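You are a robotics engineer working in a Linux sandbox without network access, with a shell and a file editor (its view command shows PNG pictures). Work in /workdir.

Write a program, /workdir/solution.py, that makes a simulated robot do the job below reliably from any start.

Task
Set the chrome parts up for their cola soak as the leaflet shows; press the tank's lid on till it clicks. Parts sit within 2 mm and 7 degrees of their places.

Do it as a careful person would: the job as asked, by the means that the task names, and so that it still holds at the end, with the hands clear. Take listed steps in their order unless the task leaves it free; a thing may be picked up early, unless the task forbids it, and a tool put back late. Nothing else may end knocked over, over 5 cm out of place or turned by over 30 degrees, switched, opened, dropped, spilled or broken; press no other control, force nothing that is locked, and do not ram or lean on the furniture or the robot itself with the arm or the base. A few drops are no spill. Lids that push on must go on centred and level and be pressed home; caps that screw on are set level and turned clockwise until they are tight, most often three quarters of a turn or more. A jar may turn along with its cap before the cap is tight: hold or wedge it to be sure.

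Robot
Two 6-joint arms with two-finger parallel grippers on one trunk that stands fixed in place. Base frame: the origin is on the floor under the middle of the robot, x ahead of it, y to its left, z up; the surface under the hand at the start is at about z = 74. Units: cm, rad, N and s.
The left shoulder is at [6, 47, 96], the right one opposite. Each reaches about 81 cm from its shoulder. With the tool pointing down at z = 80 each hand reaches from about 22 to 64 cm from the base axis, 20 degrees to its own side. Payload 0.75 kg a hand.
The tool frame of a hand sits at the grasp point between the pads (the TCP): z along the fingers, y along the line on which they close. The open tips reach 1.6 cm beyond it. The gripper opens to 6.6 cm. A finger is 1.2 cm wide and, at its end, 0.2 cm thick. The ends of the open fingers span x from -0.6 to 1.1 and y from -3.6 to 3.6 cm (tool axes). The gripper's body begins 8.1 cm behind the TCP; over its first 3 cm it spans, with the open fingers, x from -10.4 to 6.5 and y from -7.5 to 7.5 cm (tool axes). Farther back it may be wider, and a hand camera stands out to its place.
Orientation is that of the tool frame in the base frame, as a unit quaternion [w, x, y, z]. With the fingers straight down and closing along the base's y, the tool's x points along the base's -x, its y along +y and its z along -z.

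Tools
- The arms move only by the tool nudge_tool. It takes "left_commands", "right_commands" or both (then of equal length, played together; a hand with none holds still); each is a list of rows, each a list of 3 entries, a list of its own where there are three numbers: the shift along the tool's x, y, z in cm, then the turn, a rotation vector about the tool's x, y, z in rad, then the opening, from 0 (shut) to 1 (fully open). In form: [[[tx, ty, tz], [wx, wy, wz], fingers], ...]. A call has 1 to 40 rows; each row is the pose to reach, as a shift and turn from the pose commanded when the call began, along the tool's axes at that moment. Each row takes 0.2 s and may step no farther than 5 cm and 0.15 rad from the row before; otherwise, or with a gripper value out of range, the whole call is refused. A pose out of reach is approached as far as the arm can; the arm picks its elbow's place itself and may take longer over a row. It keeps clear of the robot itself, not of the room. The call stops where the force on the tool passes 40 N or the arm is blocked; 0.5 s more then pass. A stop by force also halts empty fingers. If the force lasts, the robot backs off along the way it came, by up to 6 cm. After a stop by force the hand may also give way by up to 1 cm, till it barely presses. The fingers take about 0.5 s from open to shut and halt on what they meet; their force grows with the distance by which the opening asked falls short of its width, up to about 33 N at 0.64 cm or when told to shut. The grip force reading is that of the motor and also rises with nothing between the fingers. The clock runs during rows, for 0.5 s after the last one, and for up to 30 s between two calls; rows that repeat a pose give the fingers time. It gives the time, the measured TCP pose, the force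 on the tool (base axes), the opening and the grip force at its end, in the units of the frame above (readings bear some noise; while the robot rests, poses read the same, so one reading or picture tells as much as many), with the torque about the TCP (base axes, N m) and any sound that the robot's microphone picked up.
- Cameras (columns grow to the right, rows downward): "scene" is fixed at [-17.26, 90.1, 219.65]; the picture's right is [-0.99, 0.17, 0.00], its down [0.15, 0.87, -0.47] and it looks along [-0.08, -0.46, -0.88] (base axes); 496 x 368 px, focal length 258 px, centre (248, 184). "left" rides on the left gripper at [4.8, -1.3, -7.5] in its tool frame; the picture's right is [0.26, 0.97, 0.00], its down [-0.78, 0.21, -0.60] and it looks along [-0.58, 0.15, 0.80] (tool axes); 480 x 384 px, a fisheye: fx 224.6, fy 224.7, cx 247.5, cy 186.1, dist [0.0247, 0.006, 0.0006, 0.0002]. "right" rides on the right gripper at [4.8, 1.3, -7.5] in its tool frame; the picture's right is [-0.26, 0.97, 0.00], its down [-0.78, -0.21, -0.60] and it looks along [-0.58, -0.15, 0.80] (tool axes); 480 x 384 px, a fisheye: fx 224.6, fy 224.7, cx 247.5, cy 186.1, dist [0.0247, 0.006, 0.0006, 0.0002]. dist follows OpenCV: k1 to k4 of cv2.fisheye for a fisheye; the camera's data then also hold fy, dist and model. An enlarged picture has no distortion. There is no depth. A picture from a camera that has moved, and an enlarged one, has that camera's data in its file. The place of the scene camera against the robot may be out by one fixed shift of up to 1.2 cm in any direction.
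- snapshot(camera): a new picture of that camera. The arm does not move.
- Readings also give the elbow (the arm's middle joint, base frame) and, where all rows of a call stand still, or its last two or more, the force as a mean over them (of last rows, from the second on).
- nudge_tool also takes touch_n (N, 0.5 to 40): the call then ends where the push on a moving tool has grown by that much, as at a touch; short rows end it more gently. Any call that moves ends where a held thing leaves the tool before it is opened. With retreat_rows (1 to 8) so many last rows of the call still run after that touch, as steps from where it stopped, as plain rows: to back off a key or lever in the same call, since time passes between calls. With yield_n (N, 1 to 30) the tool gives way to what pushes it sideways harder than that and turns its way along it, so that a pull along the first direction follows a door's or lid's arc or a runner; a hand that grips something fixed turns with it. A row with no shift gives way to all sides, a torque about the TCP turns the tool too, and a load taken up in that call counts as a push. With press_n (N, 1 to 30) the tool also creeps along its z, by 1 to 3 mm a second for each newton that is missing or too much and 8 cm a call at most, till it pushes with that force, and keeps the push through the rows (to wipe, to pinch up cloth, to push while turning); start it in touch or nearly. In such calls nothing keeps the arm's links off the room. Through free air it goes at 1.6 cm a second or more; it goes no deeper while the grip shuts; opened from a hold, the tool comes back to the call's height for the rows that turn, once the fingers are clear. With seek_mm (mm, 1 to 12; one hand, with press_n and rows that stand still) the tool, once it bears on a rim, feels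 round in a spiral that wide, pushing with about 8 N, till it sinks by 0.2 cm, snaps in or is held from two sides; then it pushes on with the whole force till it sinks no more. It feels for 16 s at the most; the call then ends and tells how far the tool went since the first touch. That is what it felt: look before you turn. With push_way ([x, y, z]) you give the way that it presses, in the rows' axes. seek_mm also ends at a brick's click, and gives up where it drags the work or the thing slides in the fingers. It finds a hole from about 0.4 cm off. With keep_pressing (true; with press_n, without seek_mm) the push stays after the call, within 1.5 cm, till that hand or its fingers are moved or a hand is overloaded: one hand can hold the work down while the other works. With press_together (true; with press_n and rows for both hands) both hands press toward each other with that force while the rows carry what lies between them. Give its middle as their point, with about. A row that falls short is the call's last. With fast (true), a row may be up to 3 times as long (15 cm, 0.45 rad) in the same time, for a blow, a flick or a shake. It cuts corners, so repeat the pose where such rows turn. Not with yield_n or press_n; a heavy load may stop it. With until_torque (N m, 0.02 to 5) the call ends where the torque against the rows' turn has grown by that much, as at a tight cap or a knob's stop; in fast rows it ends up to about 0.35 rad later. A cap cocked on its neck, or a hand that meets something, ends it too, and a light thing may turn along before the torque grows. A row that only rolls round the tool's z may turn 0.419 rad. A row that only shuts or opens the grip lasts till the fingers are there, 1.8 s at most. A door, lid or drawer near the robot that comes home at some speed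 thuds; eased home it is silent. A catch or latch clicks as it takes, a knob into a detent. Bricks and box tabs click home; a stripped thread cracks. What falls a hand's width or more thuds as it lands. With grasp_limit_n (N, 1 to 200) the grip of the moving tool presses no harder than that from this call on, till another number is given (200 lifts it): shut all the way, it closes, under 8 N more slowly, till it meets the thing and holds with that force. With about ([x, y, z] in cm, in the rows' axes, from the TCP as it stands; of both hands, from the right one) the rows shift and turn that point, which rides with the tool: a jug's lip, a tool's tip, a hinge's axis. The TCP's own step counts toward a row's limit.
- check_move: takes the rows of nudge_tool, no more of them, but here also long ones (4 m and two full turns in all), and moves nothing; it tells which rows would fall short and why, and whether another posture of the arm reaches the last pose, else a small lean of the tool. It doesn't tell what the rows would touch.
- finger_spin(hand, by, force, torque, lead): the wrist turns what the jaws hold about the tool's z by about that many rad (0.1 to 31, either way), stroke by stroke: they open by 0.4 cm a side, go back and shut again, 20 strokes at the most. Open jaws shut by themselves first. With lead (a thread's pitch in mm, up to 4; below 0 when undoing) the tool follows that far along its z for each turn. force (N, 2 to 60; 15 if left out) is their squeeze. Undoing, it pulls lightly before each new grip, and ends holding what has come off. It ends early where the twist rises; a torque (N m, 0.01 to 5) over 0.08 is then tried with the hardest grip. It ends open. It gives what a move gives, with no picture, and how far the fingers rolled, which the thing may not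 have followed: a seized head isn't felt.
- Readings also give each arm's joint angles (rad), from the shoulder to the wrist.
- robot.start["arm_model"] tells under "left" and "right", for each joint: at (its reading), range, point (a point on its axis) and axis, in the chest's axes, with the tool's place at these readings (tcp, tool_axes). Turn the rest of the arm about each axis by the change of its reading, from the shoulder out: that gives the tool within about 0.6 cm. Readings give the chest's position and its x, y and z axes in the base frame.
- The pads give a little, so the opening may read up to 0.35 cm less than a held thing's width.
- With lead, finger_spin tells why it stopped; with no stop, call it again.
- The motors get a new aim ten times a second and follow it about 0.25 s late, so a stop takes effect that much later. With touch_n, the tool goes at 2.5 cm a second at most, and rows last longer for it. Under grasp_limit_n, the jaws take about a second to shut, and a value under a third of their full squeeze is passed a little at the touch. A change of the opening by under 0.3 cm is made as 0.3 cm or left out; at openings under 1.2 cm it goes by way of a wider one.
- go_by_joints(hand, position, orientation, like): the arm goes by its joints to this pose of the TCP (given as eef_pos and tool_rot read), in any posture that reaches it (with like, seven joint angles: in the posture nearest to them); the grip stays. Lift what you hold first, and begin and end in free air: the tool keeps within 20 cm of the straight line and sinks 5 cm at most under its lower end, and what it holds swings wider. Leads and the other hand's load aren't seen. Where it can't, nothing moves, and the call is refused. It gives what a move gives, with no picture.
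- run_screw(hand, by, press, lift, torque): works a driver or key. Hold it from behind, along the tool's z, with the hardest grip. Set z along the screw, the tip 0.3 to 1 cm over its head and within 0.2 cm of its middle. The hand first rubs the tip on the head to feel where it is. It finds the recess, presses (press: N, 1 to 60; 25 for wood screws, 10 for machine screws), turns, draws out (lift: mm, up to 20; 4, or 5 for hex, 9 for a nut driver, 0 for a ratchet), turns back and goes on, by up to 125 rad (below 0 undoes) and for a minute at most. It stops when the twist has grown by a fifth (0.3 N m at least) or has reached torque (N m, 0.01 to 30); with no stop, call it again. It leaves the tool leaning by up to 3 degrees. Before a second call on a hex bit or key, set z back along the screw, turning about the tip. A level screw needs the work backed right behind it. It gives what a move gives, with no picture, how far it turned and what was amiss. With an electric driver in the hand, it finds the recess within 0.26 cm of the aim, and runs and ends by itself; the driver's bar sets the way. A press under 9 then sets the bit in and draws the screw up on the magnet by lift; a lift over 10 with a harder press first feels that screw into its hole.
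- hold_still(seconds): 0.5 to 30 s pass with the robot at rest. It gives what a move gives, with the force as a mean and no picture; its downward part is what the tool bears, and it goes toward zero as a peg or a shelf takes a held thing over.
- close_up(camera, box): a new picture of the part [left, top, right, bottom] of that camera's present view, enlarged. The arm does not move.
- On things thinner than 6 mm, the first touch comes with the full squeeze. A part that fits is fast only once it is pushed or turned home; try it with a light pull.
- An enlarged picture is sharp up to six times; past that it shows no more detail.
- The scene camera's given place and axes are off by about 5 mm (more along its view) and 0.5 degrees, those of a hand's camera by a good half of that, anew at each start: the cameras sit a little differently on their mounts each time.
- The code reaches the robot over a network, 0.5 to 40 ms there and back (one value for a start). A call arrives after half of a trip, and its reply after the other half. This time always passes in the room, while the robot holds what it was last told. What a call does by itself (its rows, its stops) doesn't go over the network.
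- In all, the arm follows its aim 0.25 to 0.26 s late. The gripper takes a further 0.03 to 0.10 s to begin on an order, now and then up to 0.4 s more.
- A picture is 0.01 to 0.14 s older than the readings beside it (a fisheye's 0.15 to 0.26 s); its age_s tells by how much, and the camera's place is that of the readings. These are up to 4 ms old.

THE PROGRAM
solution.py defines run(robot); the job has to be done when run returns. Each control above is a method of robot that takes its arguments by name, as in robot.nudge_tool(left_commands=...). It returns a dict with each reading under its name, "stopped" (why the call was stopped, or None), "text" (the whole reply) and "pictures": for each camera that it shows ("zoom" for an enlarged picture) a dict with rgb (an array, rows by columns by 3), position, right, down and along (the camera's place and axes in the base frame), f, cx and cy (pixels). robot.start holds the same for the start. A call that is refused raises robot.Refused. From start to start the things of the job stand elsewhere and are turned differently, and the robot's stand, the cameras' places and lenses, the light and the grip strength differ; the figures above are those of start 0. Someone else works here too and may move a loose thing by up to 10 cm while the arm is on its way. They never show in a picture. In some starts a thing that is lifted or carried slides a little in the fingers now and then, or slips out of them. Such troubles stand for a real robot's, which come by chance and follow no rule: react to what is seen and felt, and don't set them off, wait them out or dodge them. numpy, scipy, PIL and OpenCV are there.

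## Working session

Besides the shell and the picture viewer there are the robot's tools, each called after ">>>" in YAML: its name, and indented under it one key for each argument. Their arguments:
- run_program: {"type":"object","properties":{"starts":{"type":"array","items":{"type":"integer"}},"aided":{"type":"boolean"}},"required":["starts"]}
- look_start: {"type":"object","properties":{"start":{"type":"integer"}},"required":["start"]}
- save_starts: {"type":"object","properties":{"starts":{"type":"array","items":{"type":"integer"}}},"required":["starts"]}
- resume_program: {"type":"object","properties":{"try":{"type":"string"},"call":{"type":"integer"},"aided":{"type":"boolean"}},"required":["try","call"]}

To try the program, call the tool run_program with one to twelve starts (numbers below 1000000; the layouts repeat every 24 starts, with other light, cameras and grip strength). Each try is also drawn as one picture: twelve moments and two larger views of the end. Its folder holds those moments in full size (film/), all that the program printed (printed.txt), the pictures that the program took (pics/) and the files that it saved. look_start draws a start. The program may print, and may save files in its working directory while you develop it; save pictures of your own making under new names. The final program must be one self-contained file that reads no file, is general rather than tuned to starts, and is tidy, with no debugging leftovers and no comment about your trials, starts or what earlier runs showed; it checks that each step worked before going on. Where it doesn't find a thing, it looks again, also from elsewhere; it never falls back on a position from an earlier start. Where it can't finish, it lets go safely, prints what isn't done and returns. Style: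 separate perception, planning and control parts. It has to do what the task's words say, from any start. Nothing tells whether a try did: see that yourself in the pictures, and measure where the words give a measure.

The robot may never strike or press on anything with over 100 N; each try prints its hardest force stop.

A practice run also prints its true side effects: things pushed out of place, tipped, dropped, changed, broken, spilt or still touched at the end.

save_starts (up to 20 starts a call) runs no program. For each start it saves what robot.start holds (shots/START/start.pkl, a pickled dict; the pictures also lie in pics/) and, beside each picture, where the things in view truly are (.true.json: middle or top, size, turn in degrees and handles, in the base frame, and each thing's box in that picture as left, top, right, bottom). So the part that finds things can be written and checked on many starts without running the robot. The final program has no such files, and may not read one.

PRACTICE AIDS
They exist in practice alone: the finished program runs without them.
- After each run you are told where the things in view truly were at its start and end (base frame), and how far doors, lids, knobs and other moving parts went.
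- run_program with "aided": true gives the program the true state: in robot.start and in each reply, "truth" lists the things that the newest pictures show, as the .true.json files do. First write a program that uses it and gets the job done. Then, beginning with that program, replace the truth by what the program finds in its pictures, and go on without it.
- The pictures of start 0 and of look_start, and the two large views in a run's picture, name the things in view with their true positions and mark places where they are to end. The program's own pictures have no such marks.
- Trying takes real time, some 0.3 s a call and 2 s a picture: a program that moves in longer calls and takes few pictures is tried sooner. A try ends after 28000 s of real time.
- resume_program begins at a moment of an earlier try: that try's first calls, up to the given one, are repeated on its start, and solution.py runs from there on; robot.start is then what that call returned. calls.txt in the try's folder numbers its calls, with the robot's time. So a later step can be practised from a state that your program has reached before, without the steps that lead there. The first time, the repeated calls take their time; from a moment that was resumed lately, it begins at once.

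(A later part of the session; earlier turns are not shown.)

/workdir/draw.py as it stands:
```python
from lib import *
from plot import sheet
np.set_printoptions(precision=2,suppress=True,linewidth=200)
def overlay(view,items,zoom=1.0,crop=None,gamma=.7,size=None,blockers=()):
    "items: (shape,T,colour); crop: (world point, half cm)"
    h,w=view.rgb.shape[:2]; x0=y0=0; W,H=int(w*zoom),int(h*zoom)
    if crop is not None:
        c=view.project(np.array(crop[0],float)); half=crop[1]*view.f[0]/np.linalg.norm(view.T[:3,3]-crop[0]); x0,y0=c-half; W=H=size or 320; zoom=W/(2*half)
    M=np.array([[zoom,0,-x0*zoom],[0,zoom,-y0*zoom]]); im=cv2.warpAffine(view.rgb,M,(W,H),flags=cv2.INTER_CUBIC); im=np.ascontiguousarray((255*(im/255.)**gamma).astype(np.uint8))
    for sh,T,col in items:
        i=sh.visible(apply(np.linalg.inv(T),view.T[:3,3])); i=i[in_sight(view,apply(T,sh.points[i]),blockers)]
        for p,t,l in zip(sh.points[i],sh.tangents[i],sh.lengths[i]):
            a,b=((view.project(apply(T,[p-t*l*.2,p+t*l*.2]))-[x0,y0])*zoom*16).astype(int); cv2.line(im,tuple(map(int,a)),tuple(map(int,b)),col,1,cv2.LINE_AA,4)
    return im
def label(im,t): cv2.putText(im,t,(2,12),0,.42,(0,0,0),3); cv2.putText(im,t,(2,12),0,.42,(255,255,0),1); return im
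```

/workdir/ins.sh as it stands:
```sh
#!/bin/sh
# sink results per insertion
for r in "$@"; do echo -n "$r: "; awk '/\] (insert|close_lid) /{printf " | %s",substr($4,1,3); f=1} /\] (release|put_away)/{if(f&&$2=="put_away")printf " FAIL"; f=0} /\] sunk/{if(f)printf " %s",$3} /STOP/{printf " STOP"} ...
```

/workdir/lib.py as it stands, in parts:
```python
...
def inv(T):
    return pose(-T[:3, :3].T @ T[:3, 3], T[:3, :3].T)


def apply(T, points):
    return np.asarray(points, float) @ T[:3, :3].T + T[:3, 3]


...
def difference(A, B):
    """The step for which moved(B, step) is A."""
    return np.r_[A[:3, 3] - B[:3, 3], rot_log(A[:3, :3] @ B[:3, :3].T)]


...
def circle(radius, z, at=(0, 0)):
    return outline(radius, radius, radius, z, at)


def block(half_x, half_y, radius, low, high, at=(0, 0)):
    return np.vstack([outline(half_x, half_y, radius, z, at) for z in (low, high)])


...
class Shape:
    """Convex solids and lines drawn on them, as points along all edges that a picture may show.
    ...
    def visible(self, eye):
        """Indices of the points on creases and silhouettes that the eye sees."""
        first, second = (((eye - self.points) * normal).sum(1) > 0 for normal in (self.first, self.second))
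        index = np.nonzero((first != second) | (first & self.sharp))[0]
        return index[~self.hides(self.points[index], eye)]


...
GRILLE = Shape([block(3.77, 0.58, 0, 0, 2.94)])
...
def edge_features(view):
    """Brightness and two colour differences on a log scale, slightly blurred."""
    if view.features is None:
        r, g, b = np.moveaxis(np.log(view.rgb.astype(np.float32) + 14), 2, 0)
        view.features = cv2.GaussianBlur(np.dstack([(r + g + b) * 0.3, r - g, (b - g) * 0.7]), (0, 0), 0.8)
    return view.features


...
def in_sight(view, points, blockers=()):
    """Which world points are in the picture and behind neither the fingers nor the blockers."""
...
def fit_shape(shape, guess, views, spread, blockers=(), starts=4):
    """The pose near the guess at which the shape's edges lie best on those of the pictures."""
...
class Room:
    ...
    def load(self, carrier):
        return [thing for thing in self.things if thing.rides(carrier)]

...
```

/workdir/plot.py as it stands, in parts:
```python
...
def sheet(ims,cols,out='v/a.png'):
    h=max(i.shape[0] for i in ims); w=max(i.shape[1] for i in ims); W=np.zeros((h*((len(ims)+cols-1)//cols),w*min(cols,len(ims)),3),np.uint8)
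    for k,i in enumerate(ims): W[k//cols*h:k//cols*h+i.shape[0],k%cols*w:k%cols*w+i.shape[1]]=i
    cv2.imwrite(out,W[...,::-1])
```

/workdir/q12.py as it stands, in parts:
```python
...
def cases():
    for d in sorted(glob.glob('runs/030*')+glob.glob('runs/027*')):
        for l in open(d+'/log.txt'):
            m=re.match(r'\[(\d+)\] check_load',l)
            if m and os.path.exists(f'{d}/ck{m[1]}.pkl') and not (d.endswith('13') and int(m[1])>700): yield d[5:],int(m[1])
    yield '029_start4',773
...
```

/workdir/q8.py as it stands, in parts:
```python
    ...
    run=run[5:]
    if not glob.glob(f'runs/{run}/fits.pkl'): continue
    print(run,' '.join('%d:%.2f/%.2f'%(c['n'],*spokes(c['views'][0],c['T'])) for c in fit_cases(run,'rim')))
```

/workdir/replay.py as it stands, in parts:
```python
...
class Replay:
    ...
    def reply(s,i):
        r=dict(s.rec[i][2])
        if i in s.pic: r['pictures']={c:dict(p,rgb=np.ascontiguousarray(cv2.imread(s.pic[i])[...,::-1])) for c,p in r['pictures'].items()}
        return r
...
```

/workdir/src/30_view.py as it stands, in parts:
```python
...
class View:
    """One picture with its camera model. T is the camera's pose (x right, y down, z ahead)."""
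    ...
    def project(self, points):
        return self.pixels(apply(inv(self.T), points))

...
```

View /workdir/v/a.png

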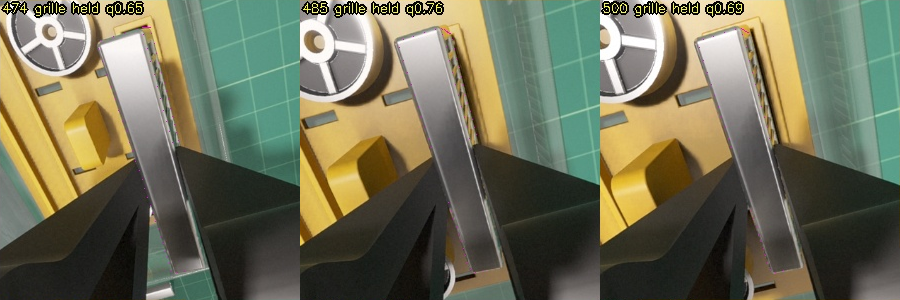

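```bash
cd /workdir && cat q11.py; cat replay.py | head -60; cat plot.py; ls runs/032_start23/pics | head -5; ls runs
```

```text
from replay import *
import sys,os
def two_views(run,n):
    f=f'v/tv_{run}_{n}.pkl'
    job,R=load_ck('runs/'+run,n)
    views,closer=[],[]
    for i,arm,v in views_of(job,R,n,n+14):
        z=View(R.reply(i)['pictures']['zoom'],v.T) if R.rec[i][0]=='close_up' else v
        z.blockers=v.blockers; job.room.board.mute(z); views.append(v); closer.append(z)
        if len(views)==2: break
    return job,views,closer
CASES=[('027_start2',444),('027_start2',487),('027_start6',481),('029_start4',773),('029_start4',826)]
if __name__=='__main__':
  for run,n in CASES:
    if not os.path.exists(f'runs/{run}/ck{n}.pkl'): os.system(f'cp runs/026_start4/ck{n}.pkl runs/{run}/')
    job,views,closer=two_views(run,n); room=job.room; tank,rack=room.one(tank_kind),room.one(rack_kind); E=job.eyes
    E.update(views, tank, spread_of(np.eye(3), (0.2, 0.2, 0.04), (0.4, 0.4, 1)))
    E.update(closer, rack, spread_of(np.eye(3), (0.2, 0.2, 0.08), (0.6, 0.6, 1.2)))
    print(run,n,'baseline %.1f'%np.linalg.norm(views[0].T[:3,3]-views[1].T[:3,3]))
    for part in room.load(rack):
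        if part.kind is rim_kind: continue
        part.local=part.seat.local.copy(); G=part.T; R=rack.T[:3,:3]
        for sp in (spread_of(R,(.1,.1,.05),(1,1,2)),spread_of(R,(.2,.1,.4),(.7,3,1))):
            f=E.fit(closer,part,sp); T=inv(G)@f.T; print('  ',part.kind.name,'%.2f'%f.quality,fmt(difference(T,np.eye(4))),'h %.2f'%((apply(T,part.kind.body.corners)-part.kind.body.corners)[:,2].max()))
from draw import *
import pickle,glob,re,time,lib
from layouts import things
class End(Exception): pass
Arm.heard=""
class Replay:
    class Refused(Exception): pass
    def __init__(s,d):
        s.d=d; D=pickle.load(open(d+'/rec.pkl','rb')); s.rec=D['rec']; s.start=D['start']; s.i=0
        s.files=sorted(glob.glob(d+'/pics/*.png')); s.files=[f for f in s.files if not f.split('/')[-1].startswith('000')]
        s.off=0; s.files.sort(key=lambda f:int(f.split('/')[-1].split('_')[0])); s.pic={}; k=0
        for i,(n,_,r) in enumerate(s.rec):
            if r and r.get('pictures'): s.pic[i]=s.files[k] if k<len(s.files) else None; k+=1
    def reply(s,i):
        r=dict(s.rec[i][2])
        if i in s.pic: r['pictures']={c:dict(p,rgb=np.ascontiguousarray(cv2.imread(s.pic[i])[...,::-1])) for c,p in r['pictures'].items()}
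        return r
    def __getattr__(s,n):
        def f(**k):
            while s.i<len(s.rec) and s.rec[s.i][0]!=n: s.i+=1
            if s.i>=len(s.rec): raise End
            s.i+=1
            if s.rec[s.i-1][2] is None: raise s.Refused()
            return s.reply(s.i-1)
        return f
def first_survey(d):
    R=Replay(d); arms=[Arm(R,x) for x in('left','right')]; shots={a:[] for a in arms}; seen=[]
    for i,(n,k,r) in enumerate(R.rec):
        if n=='snapshot':
            a=arms[k['camera']=='right']
            if len(seen)==14 or (seen and seen[-1]=='right' and a.side=='left'): break
            a.read(R.rec[i-1][2]); shots[a].append(Shot(R.reply(i)['pictures'][a.side],a.q,a.opening)); seen.append(a.side)
    origin,views=calibrate(arms,shots); B=Board(views,origin); [B.mute(v) for v in views]
    tr=[t for t in things(int(re.search(r'start(\d+)',d)[1])%24) if 'size' in t]; yc=[t for t in tr if t['name'].endswith('tank')][0]['centre'][1]
    return arms,B,views,tr,wrap(origin-[39.8,yc],10)
def load_ck(d,n):
    "the job at a checkpoint, with a Replay as its robot"
    R=Replay(d); names=dict(vars(lib),robot=R)
    class U(pickle.Unpickler):
        def persistent_load(s,k): return names[k] if isinstance(k,str) else names[k[0]][k[1]]
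    _,_,job=U(open(f'{d}/ck{n}.pkl','rb')).load(); R.i=n; return job,R
def fmt(d): return '(%.1f %.1f %.1f mm; %.1f %.1f %.1f deg)'%tuple(np.asarray(d)*np.r_[10,10,10,57.3,57.3,57.3])
def views_of(job,R,a,b):
    "yields (call,arm,view) for each snapshot"
    for i in range(a,b):
        n,k,r=R.rec[i]
        if r and 'left_joint angles' in r and n not in('snapshot','close_up'):
            for x in job.arms: x.read(r)
        if n=='snapshot':
            arm=job.arms[k['camera']=='right']; shot=Shot(R.reply(i)['pictures'][arm.side],arm.q,arm.opening); c=arm.cal.camera(arm.q); ok=anchor(arm.cal,shot,job.room.board.origin); v=shot.view(arm.cal); job.room.board.mute(v); v.ok=ok; v.fix=difference(v.T,c); yield i+1,arm,v
import numpy as np,cv2
def scat(x,y,c=None,title='',W=260,H=240,line=False):
    im=np.full((H,W,3),255,np.uint8); x=np.asarray(x,float);y=np.asarray(y,float); x0,x1,y0,y1=x.min(),x.max()+1e-9,y.min(),y.max()+1e-9
    f=lambda a,b:(int(30+(a-x0)/(x1-x0)*(W-40)),int(H-20-(b-y0)/(y1-y0)*(H-40)))
    cv2.line(im,f(0,y0),f(0,y1),(200,)*3); cv2.line(im,f(x0,0),f(x1,0),(200,)*3)
    for i,(a,b) in enumerate(zip(x,y)):
        cv2.circle(im,f(a,b),2,(0,0,0) if c is None or c[i]==0 else (255,0,0) if c[i]>0 else (0,0,255),-1)
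        if line and i: cv2.line(im,f(x[i-1],y[i-1]),f(a,b),(0,150,0))
    for t,p in((f'{x0:.3g}',(25,H-5)),(f'{x1:.3g}',(W-40,H-5)),(f'{y0:.3g}',(0,H-22)),(f'{y1:.3g}',(0,22)),(title,(70,10))): cv2.putText(im,t,p,0,.35,(0,0,0))
    return im
def sheet(ims,cols,out='v/a.png'):
    h=max(i.shape[0] for i in ims); w=max(i.shape[1] for i in ims); W=np.zeros((h*((len(ims)+cols-1)//cols),w*min(cols,len(ims)),3),np.uint8)
    for k,i in enumerate(ims): W[k//cols*h:k//cols*h+i.shape[0],k%cols*w:k%cols*w+i.shape[1]]=i
    cv2.imwrite(out,W[...,::-1])
000_left.json
000_left.png
000_right.json
000_right.png
000_scene.json
002_start0
003_start0
004_start0
005_start0
007_start0
008_start0
008_start9
009_start0
010_start4
011_start4
012_start4
013_start4
014_start4
014_start7
015_start5
015_start9
016_start0
017_start0
018_start0
019_start0
020_start0
021_start0
022_start0
023_start0
024_start0
025_start1
025_start5
025_start9
026_start12
026_start2
026_start22
026_start3
026_start4
026_start6
026_start7
026_start8
027_start2
027_start6
028_start2
029_start4
030_start10
030_start11
030_start13
030_start14
030_start15
030_start16
031_start14
032_start17
032_start18
032_start19
032_start20
032_start21
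032_start23
```

```bash
cd /workdir && cat > hf.py <<'EOF'
# hf.py: in-hand fits re-run offline from fits.pkl
from replay import *
import sys
def held_cases(run,name):
    R=Replay('runs/'+run); F=pickle.load(open(f'runs/{run}/fits.pkl','rb')); out={}
    for f in F:
        if f['name']==name: out.setdefault(f['n'],[]).append(f)
    for n,fs in out.items():
        f=fs[0]; i=n-1
        if not R.rec[i][2] or i not in R.pic or not R.pic[i]: continue
        P=R.reply(i)['pictures']; p=list(P.values())[0]
        v=View(p,f['cam']); bl=[(getattr(lib,s),T,m) for s,T,m in f['blockers']]
        v.blockers=[]; yield n,v,bl,fs,R
def over(v,sh,Ts,size=520,bl=()):
    uv=v.project(apply(Ts[0],sh.corners)); c=(uv.max(0)+uv.min(0))/2; half=np.ptp(uv,axis=0).max()*.56; z=size/(2*half); o=c-half
    im=cv2.warpAffine(v.rgb,np.array([[z,0,-o[0]*z],[0,z,-o[1]*z]]),(size,size),flags=cv2.INTER_CUBIC); im=np.ascontiguousarray((255*(im/255.)**.7).astype(np.uint8))
    for T,col in zip(Ts,[(255,0,255),(0,255,0),(0,255,255)]):
        i=sh.visible(apply(inv(T),v.T[:3,3])); i=i[in_sight(v,apply(T,sh.points[i]),bl)]
        for p in (v.project(apply(T,sh.points[i]))-o)*z: cv2.circle(im,(int(p[0]+.5),int(p[1]+.5)),1,col,-1)
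    return im
if __name__=='__main__':
    from plot import sheet
    ims=[]
    for n,v,bl,fs,R in held_cases(sys.argv[1],'grille held'):
        print(n,v.rgb.shape,v.dist is None,[round(f['q'],2) for f in fs], apply(inv(fs[0]['T']),v.T[:3,3]))
        ims.append(over(v,GRILLE,[f['T'] for f in fs],750,bl))
    sheet(ims[:2],2)
EOF
python3 hf.py 032_start23; cat src/30_view.py | sed -n 1,70p
```

```text
91 (480, 480, 3) True [np.float64(0.68), np.float64(0.68)] [-3.51  1.42 11.51]
474 (480, 480, 3) True [np.float64(0.65), np.float64(0.71)] [-3.57  1.34 11.52]
485 (480, 480, 3) True [np.float64(0.76), np.float64(0.77)] [-2.96  1.4  12.05]
500 (480, 480, 3) True [np.float64(0.69), np.float64(0.68)] [-2.97  1.35 12.07]


# ======================================================================================
# Perception: pictures and the board's grid
# ======================================================================================

class View:
    """One picture with its camera model. T is the camera's pose (x right, y down, z ahead)."""

    def __init__(self, picture, T):
        self.rgb = picture['rgb']
        self.T = T
        self.f = np.array([picture['f'], picture.get('fy', picture['f'])], float)
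        self.centre = np.array([picture['cx'], picture['cy']], float) - 0.5
        self.dist = np.array(picture['dist']) if picture.get('model') == 'fisheye' else None
        self.camera, self.blockers = None, []
        self.heed = np.ones(self.rgb.shape[:2], np.float32)
        self.features = None

    def _stretch(self, angle):
        k, a = self.dist, angle * angle
        return 1 + a * (k[0] + a * (k[1] + a * (k[2] + a * k[3])))

    def pixels(self, d):
        """Pixels of points given in the camera's frame."""
        if self.dist is None:
            return self.centre + self.f * d[..., :2] / np.maximum(d[..., 2:], 1e-3)
        radius = np.hypot(d[..., 0], d[..., 1]) + 1e-12
        angle = np.arctan2(radius, d[..., 2])
        return self.centre + self.f * d[..., :2] * (angle * self._stretch(angle) / radius)[..., None]

    def project(self, points):
        return self.pixels(apply(inv(self.T), points))

    def rays(self, uv):
        """Unit rays through pixels, in the camera's frame."""
        m = (np.asarray(uv, float) - self.centre) / self.f
        if self.dist is None:
            return unit(np.concatenate([m, np.ones_like(m[..., :1])], -1))
        radius = np.linalg.norm(m, axis=-1) + 1e-12
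        angle = radius
        for _ in range(6):
            angle = radius / self._stretch(angle)
        return np.concatenate([m * (np.sin(angle) / radius)[..., None], np.cos(angle)[..., None]], -1)

    def on_plane(self, uv, z):
        d = self.rays(uv) @ self.T[:3, :3].T
        return self.T[:3, 3] + d * ((z - self.T[2, 3]) / np.minimum(d[..., 2], -1e-3))[..., None]


def grid_strokes(view):
    """Points on thin bright lines over green: their rays, the planes through the lines, their strength."""
    image = view.rgb.astype(np.float32)
    soft = cv2.GaussianBlur(image, (0, 0), 2)
    green = (soft[..., 1] > 1.25 * soft[..., 0] + 3) & (soft[..., 1] > 1.05 * soft[..., 2]) & (soft[..., 1] > 18)
    green = cv2.erode(green.astype(np.uint8), np.ones((7, 7), np.uint8)) > 0
    light = cv2.GaussianBlur(np.log(image.sum(2) + 20), (0, 0), 1)
    green &= light - cv2.erode(light, np.ones((11, 11), np.uint8)) < 0.5  # sharp edges have a halo like a line
    gy, gx = np.gradient(light)
    (gxy, gxx), gyy = np.gradient(gx), np.gradient(gy, axis=0)
    a, b = (cv2.GaussianBlur(g, (0, 0), 1.3) for g in ((gxx - gyy) / 2, gxy))
    angle = 0.5 * np.arctan2(-b, -a)
    nx, ny = np.cos(angle), np.sin(angle)
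    bend = gxx * nx * nx + 2 * gxy * nx * ny + gyy * ny * ny
    t = -(gx * nx + gy * ny) / np.minimum(bend, -1e-6)
    keep = green & (bend < -0.006) & (np.hypot(a, b) > 0.0025) & (abs(t * nx) < 0.55) & (abs(t * ny) < 0.55)
    row, col = np.nonzero(keep)
    uv = np.stack([col + (t * nx)[keep], row + (t * ny)[keep]], 1)
    rays = view.rays(uv)
    planes = unit(np.cross(rays, view.rays(uv + np.stack([-ny[keep], nx[keep]], 1))))
```

View /workdir/v/a.png

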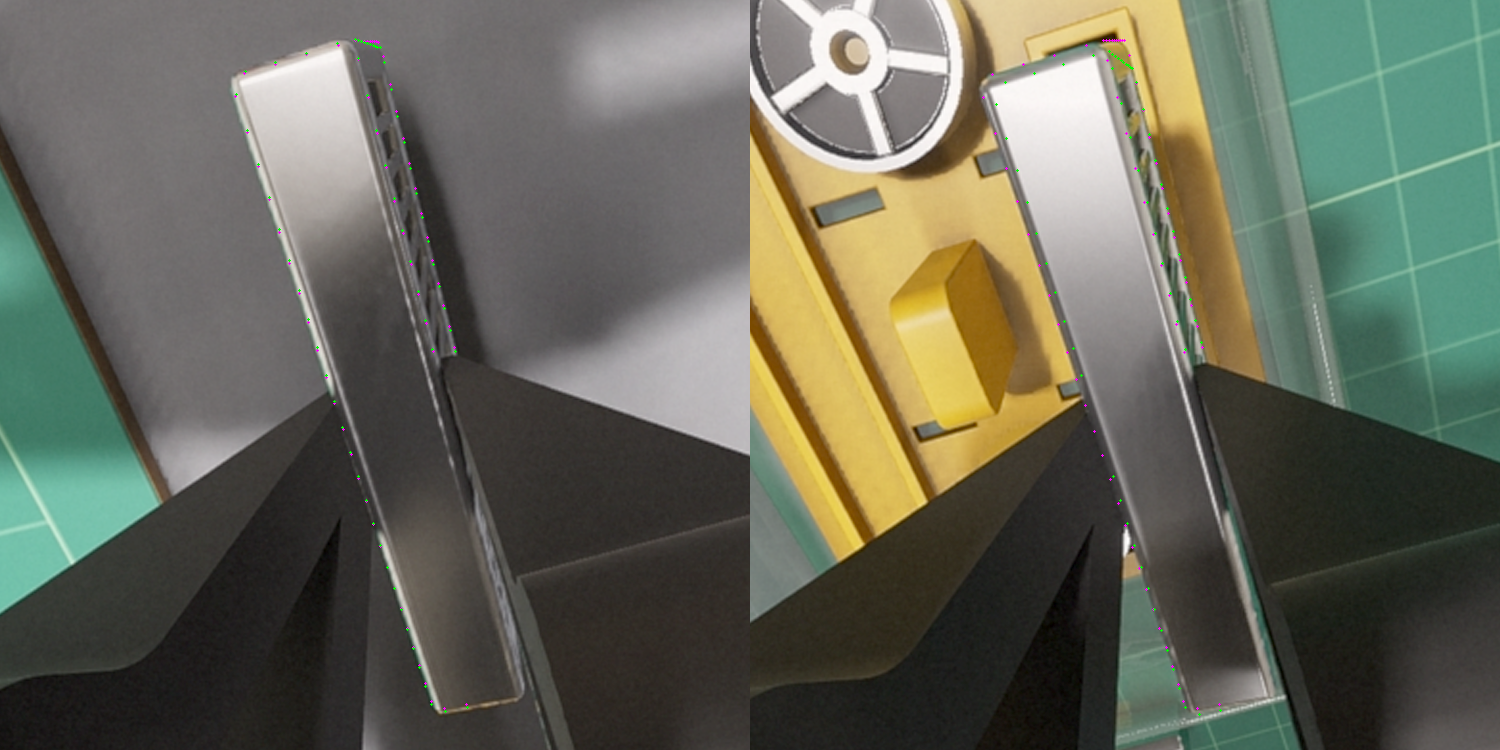

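```bash
cd /workdir && cat > q14.py <<'EOF'
import pickle,glob,numpy as np,lib
from lib import *
for d in sorted(glob.glob('runs/02[5-9]*')+glob.glob('runs/03*')):
    try: F=pickle.load(open(d+'/fits.pkl','rb'))
    except Exception: continue
    out={}
    for f in F:
        if f['name'].endswith('held'): out.setdefault((f['n'],f['name']),[]).append(f)
    for (n,name),fs in out.items():
        if len(fs)!=2: continue
        a,b=fs; R=b['spread'][:3,:3]; R=R/np.linalg.norm(R,axis=0)
        ds=[difference(f['T'],f['guess']) for f in fs]; loc=[np.r_[R.T@x[:3]*10,R.T@x[3:]*57.3] for x in ds]
        if b['q']>a['q']*1.03 and np.linalg.norm(loc[1][:3])>1.5 or abs(loc[0][:3]).max()>2.5:
            print(d[5:],n,name[:6],'q %.2f %.2f r %.2f'%(a['q'],b['q'],a['q']/b['q']),'narrow x%.1f z%.1f ry%.1f | wide x%.1f z%.1f ry%.1f'%(*loc[0][[0,2,4]],*loc[1][[0,2,4]]))
EOF
python3 q14.py
```

```text
026_start12 315 grille q 0.70 0.75 r 0.93 narrow x1.0 z-0.2 ry0.7 | wide x-1.2 z1.4 ry-4.7
026_start12 326 grille q 0.77 0.80 r 0.97 narrow x-0.1 z-0.6 ry-0.3 | wide x-2.5 z0.8 ry-6.6
026_start12 359 bumper q 0.34 0.36 r 0.97 narrow x0.2 z0.9 ry-1.1 | wide x-0.3 z1.7 ry-2.5
026_start12 382 bumper q 0.38 0.43 r 0.89 narrow x-0.2 z-0.4 ry-0.5 | wide x1.2 z-4.4 ry3.9
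026_start12 388 bumper q 0.38 0.41 r 0.92 narrow x0.6 z-0.7 ry1.9 | wide x-0.6 z3.2 ry-2.3
026_start12 401 bumper q 0.35 0.38 r 0.92 narrow x0.4 z-1.0 ry1.1 | wide x3.7 z-1.8 ry8.4
026_start12 431 bumper q 0.42 0.44 r 0.94 narrow x0.7 z-1.6 ry1.4 | wide x2.0 z-3.2 ry4.5
026_start12 434 bumper q 0.37 0.38 r 0.97 narrow x0.8 z-0.8 ry1.9 | wide x1.5 z-1.8 ry3.5
026_start12 549 bumper q 0.34 0.35 r 0.97 narrow x-0.2 z0.7 ry-0.2 | wide x-0.6 z1.5 ry-0.8
026_start12 568 bumper q 0.39 0.43 r 0.90 narrow x-0.0 z-0.1 ry-0.5 | wide x2.3 z-6.0 ry5.9
026_start12 572 bumper q 0.40 0.42 r 0.96 narrow x0.9 z-1.1 ry2.0 | wide x-0.2 z3.0 ry-1.7
026_start12 590 bumper q 0.41 0.44 r 0.94 narrow x0.6 z-0.9 ry1.2 | wide x-0.9 z5.0 ry-3.4
026_start12 604 bumper q 0.41 0.44 r 0.94 narrow x0.2 z-0.4 ry0.4 | wide x-1.7 z5.5 ry-4.8
026_start12 650 bumper q 0.47 0.50 r 0.94 narrow x1.0 z-2.0 ry3.2 | wide x1.7 z-3.2 ry4.5
026_start12 847 bumper q 0.43 0.45 r 0.95 narrow x0.4 z0.2 ry0.9 | wide x1.4 z-2.0 ry4.9
026_start12 859 bumper q 0.35 0.37 r 0.93 narrow x-0.1 z-1.1 ry0.6 | wide x0.6 z-3.0 ry3.1
026_start2 115 bumper q 0.29 0.31 r 0.94 narrow x-0.5 z0.2 ry-1.8 | wide x-3.1 z2.8 ry-5.1
026_start2 327 grille q 0.70 0.75 r 0.93 narrow x-1.0 z1.5 ry-0.1 | wide x-0.1 z4.3 ry2.7
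026_start2 524 grille q 0.72 0.74 r 0.96 narrow x-0.5 z0.8 ry-0.2 | wide x-0.1 z2.5 ry0.9
026_start2 572 bumper q 0.32 0.35 r 0.91 narrow x-0.1 z0.6 ry-1.4 | wide x2.0 z-2.0 ry-1.8
026_start2 580 bumper q 0.41 0.45 r 0.92 narrow x0.5 z-0.1 ry-0.7 | wide x1.5 z0.2 ry-3.7
026_start22 83 bumper q 0.38 0.41 r 0.93 narrow x0.1 z-1.4 ry0.6 | wide x1.0 z-3.4 ry4.7
026_start22 328 bumper q 0.30 0.34 r 0.88 narrow x-0.1 z0.0 ry-0.0 | wide x-1.3 z3.0 ry-3.1
026_start4 720 bumper q 0.50 0.53 r 0.94 narrow x-0.8 z0.1 ry-1.3 | wide x-1.3 z1.0 ry-2.2
026_start4 764 bumper q 0.43 0.44 r 0.97 narrow x0.5 z-0.2 ry1.1 | wide x1.5 z0.3 ry-0.4
026_start6 317 grille q 0.74 0.78 r 0.95 narrow x-0.3 z1.2 ry1.4 | wide x-0.1 z1.5 ry2.3
026_start6 606 bumper q 0.33 0.45 r 0.73 narrow x1.2 z3.1 ry0.6 | wide x2.9 z9.2 ry7.4
026_start6 695 bumper q 0.37 0.42 r 0.88 narrow x1.1 z3.0 ry2.7 | wide x2.7 z6.8 ry7.5
026_start6 2072 bumper q 0.34 0.43 r 0.79 narrow x0.3 z2.6 ry0.2 | wide x2.9 z9.1 ry8.5
026_start8 380 grille q 0.58 0.68 r 0.85 narrow x-0.4 z0.8 ry0.3 | wide x-2.1 z2.3 ry-3.5
027_start6 435 bumper q 0.55 0.58 r 0.95 narrow x-1.1 z-0.9 ry-2.0 | wide x-0.8 z-2.0 ry-2.7
027_start6 476 bumper q 0.42 0.55 r 0.78 narrow x0.2 z-0.1 ry2.0 | wide x2.5 z-0.8 ry8.1
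027_start6 514 bumper q 0.58 0.61 r 0.95 narrow x-0.3 z0.7 ry-1.0 | wide x-0.7 z1.9 ry-0.8
027_start6 617 bumper q 0.49 0.51 r 0.96 narrow x1.8 z-0.7 ry3.5 | wide x1.8 z-0.7 ry3.9
027_start6 830 bumper q 0.39 0.40 r 0.97 narrow x-0.1 z-0.6 ry-0.5 | wide x0.3 z-1.7 ry-1.1
030_start10 346 grille q 0.72 0.77 r 0.93 narrow x-0.1 z0.2 ry0.3 | wide x-1.5 z1.4 ry-2.4
030_start11 458 grille q 0.69 0.72 r 0.96 narrow x0.1 z0.2 ry-0.1 | wide x-1.5 z1.2 ry-4.0
030_start13 91 grille q 0.61 0.64 r 0.95 narrow x-0.0 z-0.4 ry-0.5 | wide x-0.5 z1.6 ry-1.5
030_start13 386 grille q 0.43 0.57 r 0.74 narrow x-1.0 z0.7 ry-0.6 | wide x-2.0 z4.9 ry0.2
030_start13 396 grille q 0.66 0.69 r 0.96 narrow x0.0 z0.1 ry0.1 | wide x-1.3 z1.2 ry-2.7
030_start13 410 grille q 0.61 0.71 r 0.86 narrow x0.0 z0.0 ry0.1 | wide x-1.6 z1.2 ry-3.3
030_start14 89 bumper q 0.32 0.36 r 0.88 narrow x-0.5 z0.1 ry0.2 | wide x-2.9 z-0.7 ry-6.1
030_start14 125 grille q 0.51 0.53 r 0.95 narrow x-0.3 z0.6 ry0.6 | wide x-0.9 z1.4 ry0.2
030_start14 401 grille q 0.65 0.68 r 0.95 narrow x-0.8 z1.2 ry-0.7 | wide x-1.2 z2.8 ry-1.5
030_start14 409 grille q 0.70 0.72 r 0.96 narrow x-0.2 z0.5 ry-0.5 | wide x-0.3 z1.6 ry-0.4
030_start14 479 bumper q 0.36 0.49 r 0.74 narrow x-0.5 z-0.8 ry-1.2 | wide x-1.5 z-0.9 ry-4.5
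030_start14 631 funnel q 0.69 0.71 r 0.98 narrow x2.6 z4.1 ry3.9 | wide x3.3 z4.2 ry4.9
030_start15 90 grille q 0.71 0.76 r 0.94 narrow x-0.5 z-0.2 ry-1.0 | wide x-2.5 z1.2 ry-2.9
030_start16 480 grille q 0.39 0.58 r 0.67 narrow x-0.6 z1.3 ry-0.2 | wide x-3.1 z3.9 ry0.9
030_start16 498 grille q 0.68 0.70 r 0.97 narrow x-0.4 z0.3 ry-0.1 | wide x-2.0 z0.3 ry-0.3
032_start18 96 grille q 0.63 0.72 r 0.88 narrow x-0.6 z0.1 ry-1.2 | wide x-2.0 z1.3 ry-4.1
032_start18 459 grille q 0.44 0.46 r 0.95 narrow x0.4 z1.9 ry0.6 | wide x-1.3 z3.8 ry0.3
032_start18 468 grille q 0.53 0.58 r 0.92 narrow x-0.6 z0.8 ry-0.3 | wide x-2.7 z2.1 ry-3.0
032_start18 545 bumper q 0.47 0.51 r 0.91 narrow x0.3 z-0.2 ry0.7 | wide x-4.0 z-0.9 ry-12.3
032_start18 553 bumper q 0.42 0.45 r 0.94 narrow x0.1 z-0.5 ry2.7 | wide x0.6 z-1.5 ry3.4
032_start18 557 bumper q 0.43 0.47 r 0.92 narrow x-0.0 z0.2 ry0.6 | wide x4.0 z1.7 ry12.3
032_start20 360 grille q 0.68 0.74 r 0.92 narrow x-0.6 z0.7 ry0.2 | wide x-1.4 z1.3 ry-1.6
032_start21 87 grille q 0.64 0.66 r 0.97 narrow x-0.5 z0.0 ry-1.1 | wide x-1.3 z0.8 ry-2.9
032_start21 353 grille q 0.68 0.72 r 0.94 narrow x0.6 z2.2 ry1.6 | wide x-0.0 z3.0 ry0.9
032_start21 611 lid he q 0.30 0.62 r 0.48 narrow x1.3 z0.8 ry-0.2 | wide x3.2 z6.1 ry0.3
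032_start23 181 rack h q 0.61 0.61 r 1.00 narrow x-1.4 z3.3 ry-0.4 | wide x-1.4 z3.4 ry-0.4
032_start23 474 grille q 0.65 0.71 r 0.91 narrow x-0.2 z-0.2 ry-0.3 | wide x-3.5 z1.8 ry-4.9
```

```bash
cd /workdir && cat > q15.py <<'EOF'
from hf import *
from plot import sheet
ims=[]
for run in ('032_start23','032_start17','032_start19','032_start20'):
    for n,v,bl,fs,R in held_cases(run,'grille'):
        if v.dist is None and len(ims)<6 and fs[0]['q']>0.5 and n<480 and (not ims or (run,n//100)!=last): last=(run,n//100); ims.append(over(v,GRILLE,[fs[0]['T']],520,bl)); print(run,n)
sheet(ims,3)
EOF
python3 q15.py
```

```text
032_start23 67
032_start23 105
032_start23 462
032_start17 63
032_start17 334
032_start17 431
```

View /workdir/v/a.png

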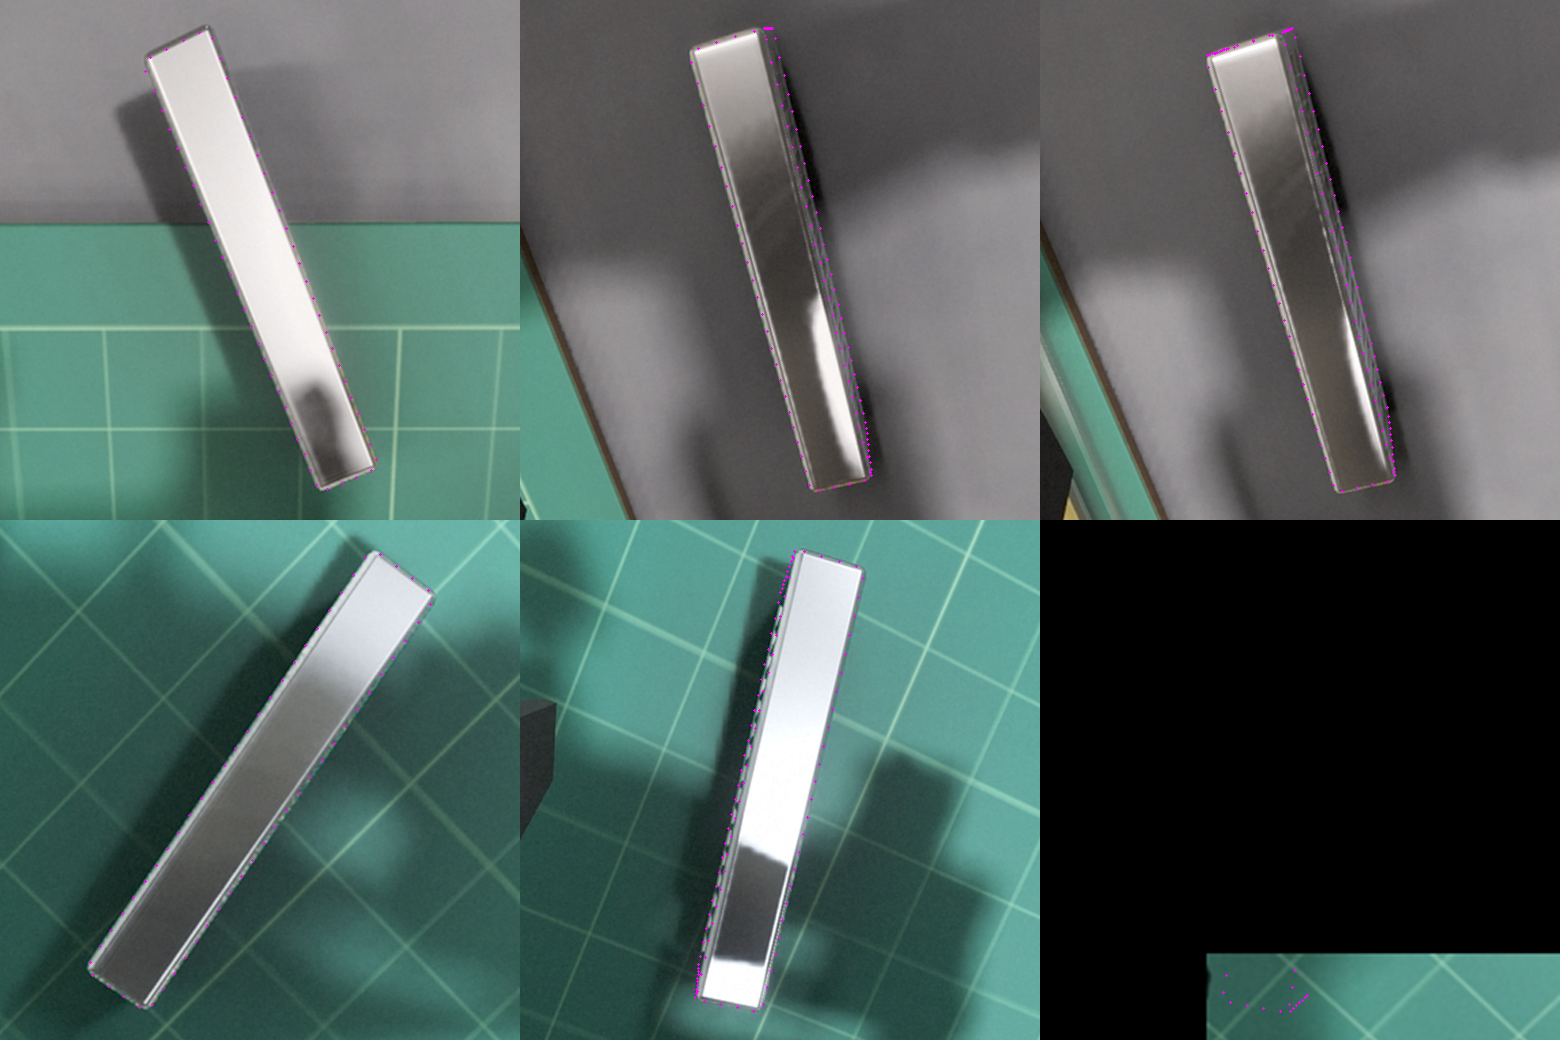

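```bash
cd /workdir && cat > q16.py <<'EOF'
from hf import *
def bevel(hx,hy,h,c,ends=True):
    return Shape([np.vstack([block(hx,hy-c,0,c,h-c),block(hx-c,hy,0,c,h-c),block(hx-c,hy-c,0,0,h)])])
if __name__=='__main__':
    cases=[]
    for d in sorted(glob.glob('runs/030*')+glob.glob('runs/032*')):
        last=-99
        for n,v,bl,fs,R in held_cases(d[5:],'grille held'):
            first=n-last>25; last=n
            if first and v.dist is None and fs[0]['q']>0.55: edge_features(v); cases.append((d[5:],n,v,bl,fs))
    print(len(cases))
    for name,sh in [('old',GRILLE)]+[(str(a),bevel(*a)) for a in [(3.8,.6,3,.06),(3.8,.6,3,.09),(3.8,.6,3,.12),(3.8,.6,2.96,.09)]]:
        out=[]
        for run,n,v,bl,fs in cases:
            R=fs[1]['spread'][:3,:3]; R=R/np.linalg.norm(R,axis=0); row=[]
            for f0 in fs:
                f=fit_shape(sh,f0['guess'],[v],f0['spread'],bl); x=difference(f.T,f0['guess']); row+=[f.quality,*(R.T@x[:3]*10)[[0,2]],(R.T@x[3:]*57.3)[1]]
            out.append(row)
        out=np.array(out); print(name,'mean',out.mean(0).round(2),'sd',out.std(0).round(2),'min ratio %.2f'%(out[:,0]/out[:,4]).min())
EOF
python3 q16.py
```

```text
17
old mean [ 0.7  -0.19  0.21 -0.25  0.73 -1.06  1.07 -1.51] sd [0.05 0.41 0.62 0.67 0.04 1.05 0.91 1.69] min ratio 0.88
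(3.8, 0.6, 3, 0.06) mean [ 0.62 -0.38  0.53 -0.37  0.63 -1.37  1.4  -2.23] sd [0.03 0.39 0.58 0.74 0.03 0.63 0.89 1.21] min ratio 0.93
(3.8, 0.6, 3, 0.09) mean [ 0.67 -0.41  0.37 -0.63  0.67 -0.95  0.83 -1.78] sd [0.04 0.34 0.66 0.66 0.04 0.57 1.   1.03] min ratio 0.92
(3.8, 0.6, 3, 0.12) mean [ 0.68 -0.21 -0.08 -0.5   0.68 -0.4   0.11 -0.93] sd [0.05 0.34 0.68 0.55 0.05 0.57 0.93 1.03] min ratio 0.96
(3.8, 0.6, 2.96, 0.09) mean [ 0.67 -0.43  0.12 -0.78  0.67 -0.87  0.47 -1.79] sd [0.04 0.34 0.69 0.6  0.04 0.6  1.01 1.08] min ratio 0.93
```

```bash
cd /workdir && sed -i 's/for a in \[(3.8,.6,3,.06).*\]\]:/for a in eval(sys.argv[1])]:/' q16.py && python3 q16.py '[(3.8,.6,3,.11),(3.8,.6,3,.135),(3.8,.6,3,.15),(3.8,.61,3,.12),(3.8,.59,3,.12),(3.78,.6,3,.12),(3.82,.6,3,.12)]'
```

```text
17
old mean [ 0.7  -0.19  0.21 -0.25  0.73 -1.06  1.07 -1.51] sd [0.05 0.41 0.62 0.67 0.04 1.05 0.91 1.69] min ratio 0.88
(3.8, 0.6, 3, 0.11) mean [ 0.68 -0.29  0.08 -0.57  0.69 -0.68  0.45 -1.34] sd [0.05 0.33 0.69 0.54 0.05 0.71 1.   1.11] min ratio 0.96
(3.8, 0.6, 3, 0.135) mean [ 0.66 -0.11 -0.3  -0.36  0.66 -0.14 -0.21 -0.48] sd [0.05 0.35 0.66 0.61 0.05 0.6  0.96 1.17] min ratio 0.97
(3.8, 0.6, 3, 0.15) mean [ 0.63 -0.04 -0.44 -0.28  0.64  0.01 -0.56 -0.15] sd [0.05 0.37 0.66 0.61 0.04 0.52 0.93 1.31] min ratio 0.93
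(3.8, 0.61, 3, 0.12) mean [ 0.68 -0.4   0.15 -0.83  0.69 -0.95  0.63 -2.02] sd [0.05 0.34 0.68 0.62 0.05 0.75 1.01 1.27] min ratio 0.94
(3.8, 0.59, 3, 0.12) mean [ 0.66 -0.03 -0.26 -0.2   0.67  0.01 -0.23 -0.07] sd [0.05 0.36 0.69 0.59 0.05 0.57 0.96 1.05] min ratio 0.96
(3.78, 0.6, 3, 0.12) mean [ 0.68 -0.16 -0.25 -0.71  0.68 -0.47  0.03 -1.46] sd [0.05 0.33 0.66 0.6  0.05 0.77 1.03 1.33] min ratio 0.98
(3.82, 0.6, 3, 0.12) mean [ 0.68 -0.28  0.11 -0.29  0.68 -0.44  0.32 -0.55] sd [0.05 0.34 0.69 0.53 0.05 0.53 0.92 0.89] min ratio 0.98
```

```bash
cd /workdir && for k in rim grille bumper; do echo -n "$k: "; for r in runs/030* runs/032*; do awk -v k=$k '/\] (check_load)/{f=1} /\] STATE/{f=0} f&&$2=="height"&&$3==k{printf "%s ",$4}' $r/log.txt; done | tr ' ' '\n' | sort -g | awk '{a[NR]=$1}END{printf "n=%d min %s med %s top:",NR,a[1],a[int(NR/2)]; for(i=NR-7;i<=NR;i++)printf " %s",a[i]; print ""}'; done; ./ins.sh runs/032*; cat ed.py; cat src/45_detect.py
```

```text
rim: n=141 min -0.03 med 0.02 top: 0.06 0.06 0.06 0.06 0.07 0.07 0.07 0.15
grille: n=52 min -0.30 med 0.01 top: 0.04 0.04 0.05 0.05 0.07 0.26 0.60 0.65
bumper: n=29 min -0.05 med 0.01 top: 0.04 0.06 0.06 0.07 0.09 0.11 0.19 0.67
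runs/032_start17:  | rac -0.02 | rim -0.01 | rim 0.03 | gri -0.03 | bum 0.62 -0.01 | rac -0.04 | lid 0.15 | fun 0.07
runs/032_start18:  | rac STOP FAIL | rac 0.07 | rim 0.07 | rim 0.03 | gri 0.54 0.08 | bum 0.99 -0.05 | rac 0.05 | lid 0.14 | fun 0.00
runs/032_start19:  | rac 0.13 | rim 0.04 | rim 0.03 | gri 0.05 | bum 0.13 | lid 0.29 | fun 0.10
runs/032_start20:  | rac 0.00 | rim -0.00 | rim 0.07 | gri 0.04 | bum 0.03 | rac 0.03 | rac 0.05 | rac 0.00 | rac 0.03 | lid 0.19 | fun 0.07
runs/032_start21:  | rac 0.03 | rim 0.05 | rim 0.08 | gri 0.58 0.25 | bum 0.05 | rac 0.05 | rac -0.04 | lid 0.20 | fun 0.02
runs/032_start23:  | rac 0.08 | rim 0.01 | rim 0.03 | gri 0.04 | bum 0.05
def sub(f,a,b):
    f='/workdir/src/'+[x for x in __import__('os').listdir('/workdir/src') if x.startswith(f)][0] if f[:2].isdigit() else f
    s=open(f).read(); assert s.count(a)==1,(f,a,s.count(a)); open(f,'w').write(s.replace(a,b))
def between(f,a,b,new):
    f='/workdir/src/'+[x for x in __import__('os').listdir('/workdir/src') if x.startswith(f)][0] if f[:2].isdigit() else f
    s=open(f).read(); assert s.count(a)==1,(f,a,s.count(a)); i=s.index(a); j=s.index(b,i+1) if b else len(s); open(f,'w').write(s[:i]+new+s[j:])


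def ground_spread(board, kind, T, shift, turn):
    """How far a thing on the ground may be from T; across the board's edge its tilt is unsure as well."""
    rise, tilt = (0.15, min(6, 15 / kind.body.radius)) if board.astride(kind.body, T) else (0.03, 0.4)
    tilt = tilt if T[2, 2] > 0.9 else max(tilt, 4)
    return spread_of(np.eye(3), (shift, shift, rise), (tilt, tilt, turn), T[:3, :3] @ kind.body.middle)


def clearest_views(views, shape, T, count):
    """The views that show most of a shape at a pose."""
    points = apply(T, shape.points[::4])
    return sorted(views, key=lambda view: -in_sight(view, points).mean()
                  / np.linalg.norm(view.T[:3, 3] - points.mean(0)))[:count]


def chrome_share(views, shape, T):
    """How much of a shape's top is without colour in the views, as chrome is that mirrors the ceiling."""
    facing = shape.face_normals @ T[2, :3]
    points = apply(T, shape.face_points[facing > facing.max() - 0.15])
    colours = np.vstack([sample(view.rgb, view.project(points)[:, None])[in_sight(view, points), 0] for view in views])
    return colour_masks(colours)['grey'].sum() / max(len(colours), 1)


def shows_spokes(view, T):
    """Whether the upper face of the rim at T shows five spokes."""
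    angles = np.arange(80) * 2 * np.pi / 80
    rings = np.array([np.c_[r * np.cos(angles), r * np.sin(angles), np.full(80, 0.85)] for r in (0.75, 0.95, 1.15, 1.35)])
    points = apply(T, RIM.middle) + np.sign(T[2, 2]) * rings @ T[:3, :3].T
    power = abs(np.fft.rfft(sample(edge_features(view), view.project(points))[..., 0].mean(0)) / 80) ** 2
    return power[[5, 10, 15]].sum() > 0.45 * (power[3:20].sum() + 1e-4)


def free_spots(overhead, board, things):
    """Which spots of the work area are not covered by the things."""
    free = ((overhead.spots[..., 0] < board.near + 30) & (overhead.spots[..., 1] > board.right)).astype(np.uint8)
    for thing in things:
        cells = (apply(thing.T, thing.kind.body.corners)[:, 1::-1] - overhead.spots[0, 0, 1::-1]) / Overhead.CELL
        cv2.fillConvexPoly(free, cv2.convexHull(np.round(cells).astype(np.int32)), 0)
    return free > 0


def fit_in_survey(views, board, kind, T):
    """Fits a thing that rests near T in the views that show it best."""
    views = clearest_views(views, kind.shape, T, 4)
    fit = fit_shape(kind.shape, T, views, ground_spread(board, kind, T, 0.2, 15 / kind.body.radius), starts=2)
    if kind.colour == 'grey':
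        fit.quality *= min(1, chrome_share(views, kind.shape, fit.T) / 0.7)
    return fit


def relocated(views, board, thing):
    """The best fit of a thing that is as high as it was, but may stand anywhere."""
    overhead = Overhead(views, board)
    guesses = overhead.matches(thing.kind, np.eye(3), free_spots(overhead, board, []), 4, thing.T[2, 3] - BOARD_Z)
    return max((fit_in_survey(views, board, thing.kind, T) for T in guesses + [thing.T]), key=lambda fit: fit.quality)


def candidates(overhead, board, kind, known, refuted):
    """Fitted poses at which a thing of a kind may lie clear of the known things, the best first."""
    free, fits = free_spots(overhead, board, known), []
    refuted = [thing for thing in refuted if thing.kind is kind]
    for rest in kind.rests:
        for T in overhead.matches(kind, rest, free, len(refuted) + (5 if kind.colour == 'grey' else 2)):
            guesses = [board.rested(kind.body, T)]
            if board.astride(kind.body, T):
                guesses.append(raised(T, BOARD_Z - apply(T, kind.body.corners)[:, 2].min()))
            fit = max((fit_in_survey(overhead.views, board, kind, guess) for guess in guesses), key=lambda fit: fit.quality)
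            fit.quality *= 1 if rest[2, 2] > 0.1 else 0.6 if kind is rim_kind else 0.85
            tried = any(np.linalg.norm(apply(fit.T, kind.body.middle) - thing.middle) < 0.6
                        and abs(fit.T[2, 2] - thing.T[2, 2]) < 0.5 for thing in refuted)
            clear = all(gap_between(kind.body, fit.T, thing.kind.body, thing.T) > -0.2 for thing in known)
            if fit.quality > 0.15 and clear and not tried:
                fits.append(fit)
    return sorted(fits, key=lambda fit: -fit.quality)[:6]


def detect(views, board, kinds, known, refuted=()):
    """The things of these kinds that the views show. Chrome parts look alike, so they are shared out together."""
    overhead, things = Overhead(views, board), []
    chrome = [kind for kind in kinds if kind.colour == 'grey']
    for kind in kinds:
        for fit in candidates(overhead, board, kind, known + things, refuted)[:1] if kind not in chrome else ():
            things.append(Thing(kind, fit.T))
    found = {kind: candidates(overhead, board, kind, known + things, refuted) for kind in set(chrome)}
    clash = {(a, b) for (first, a), (second, b)
             in itertools.product([(kind, fit) for kind in found for fit in found[kind]], repeat=2)
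             if a is b or gap_between(first.body, a.T, second.body, b.T) < -0.2}
    choices = itertools.product(*(found[kind] + [None] for kind in chrome))
    best = max((fits for fits in choices if clash.isdisjoint(itertools.combinations(fits, 2))),
               key=lambda fits: sum(fit.quality for fit in fits if fit))
    return things + [Thing(kind, fit.T) for kind, fit in zip(chrome, best) if fit]
```

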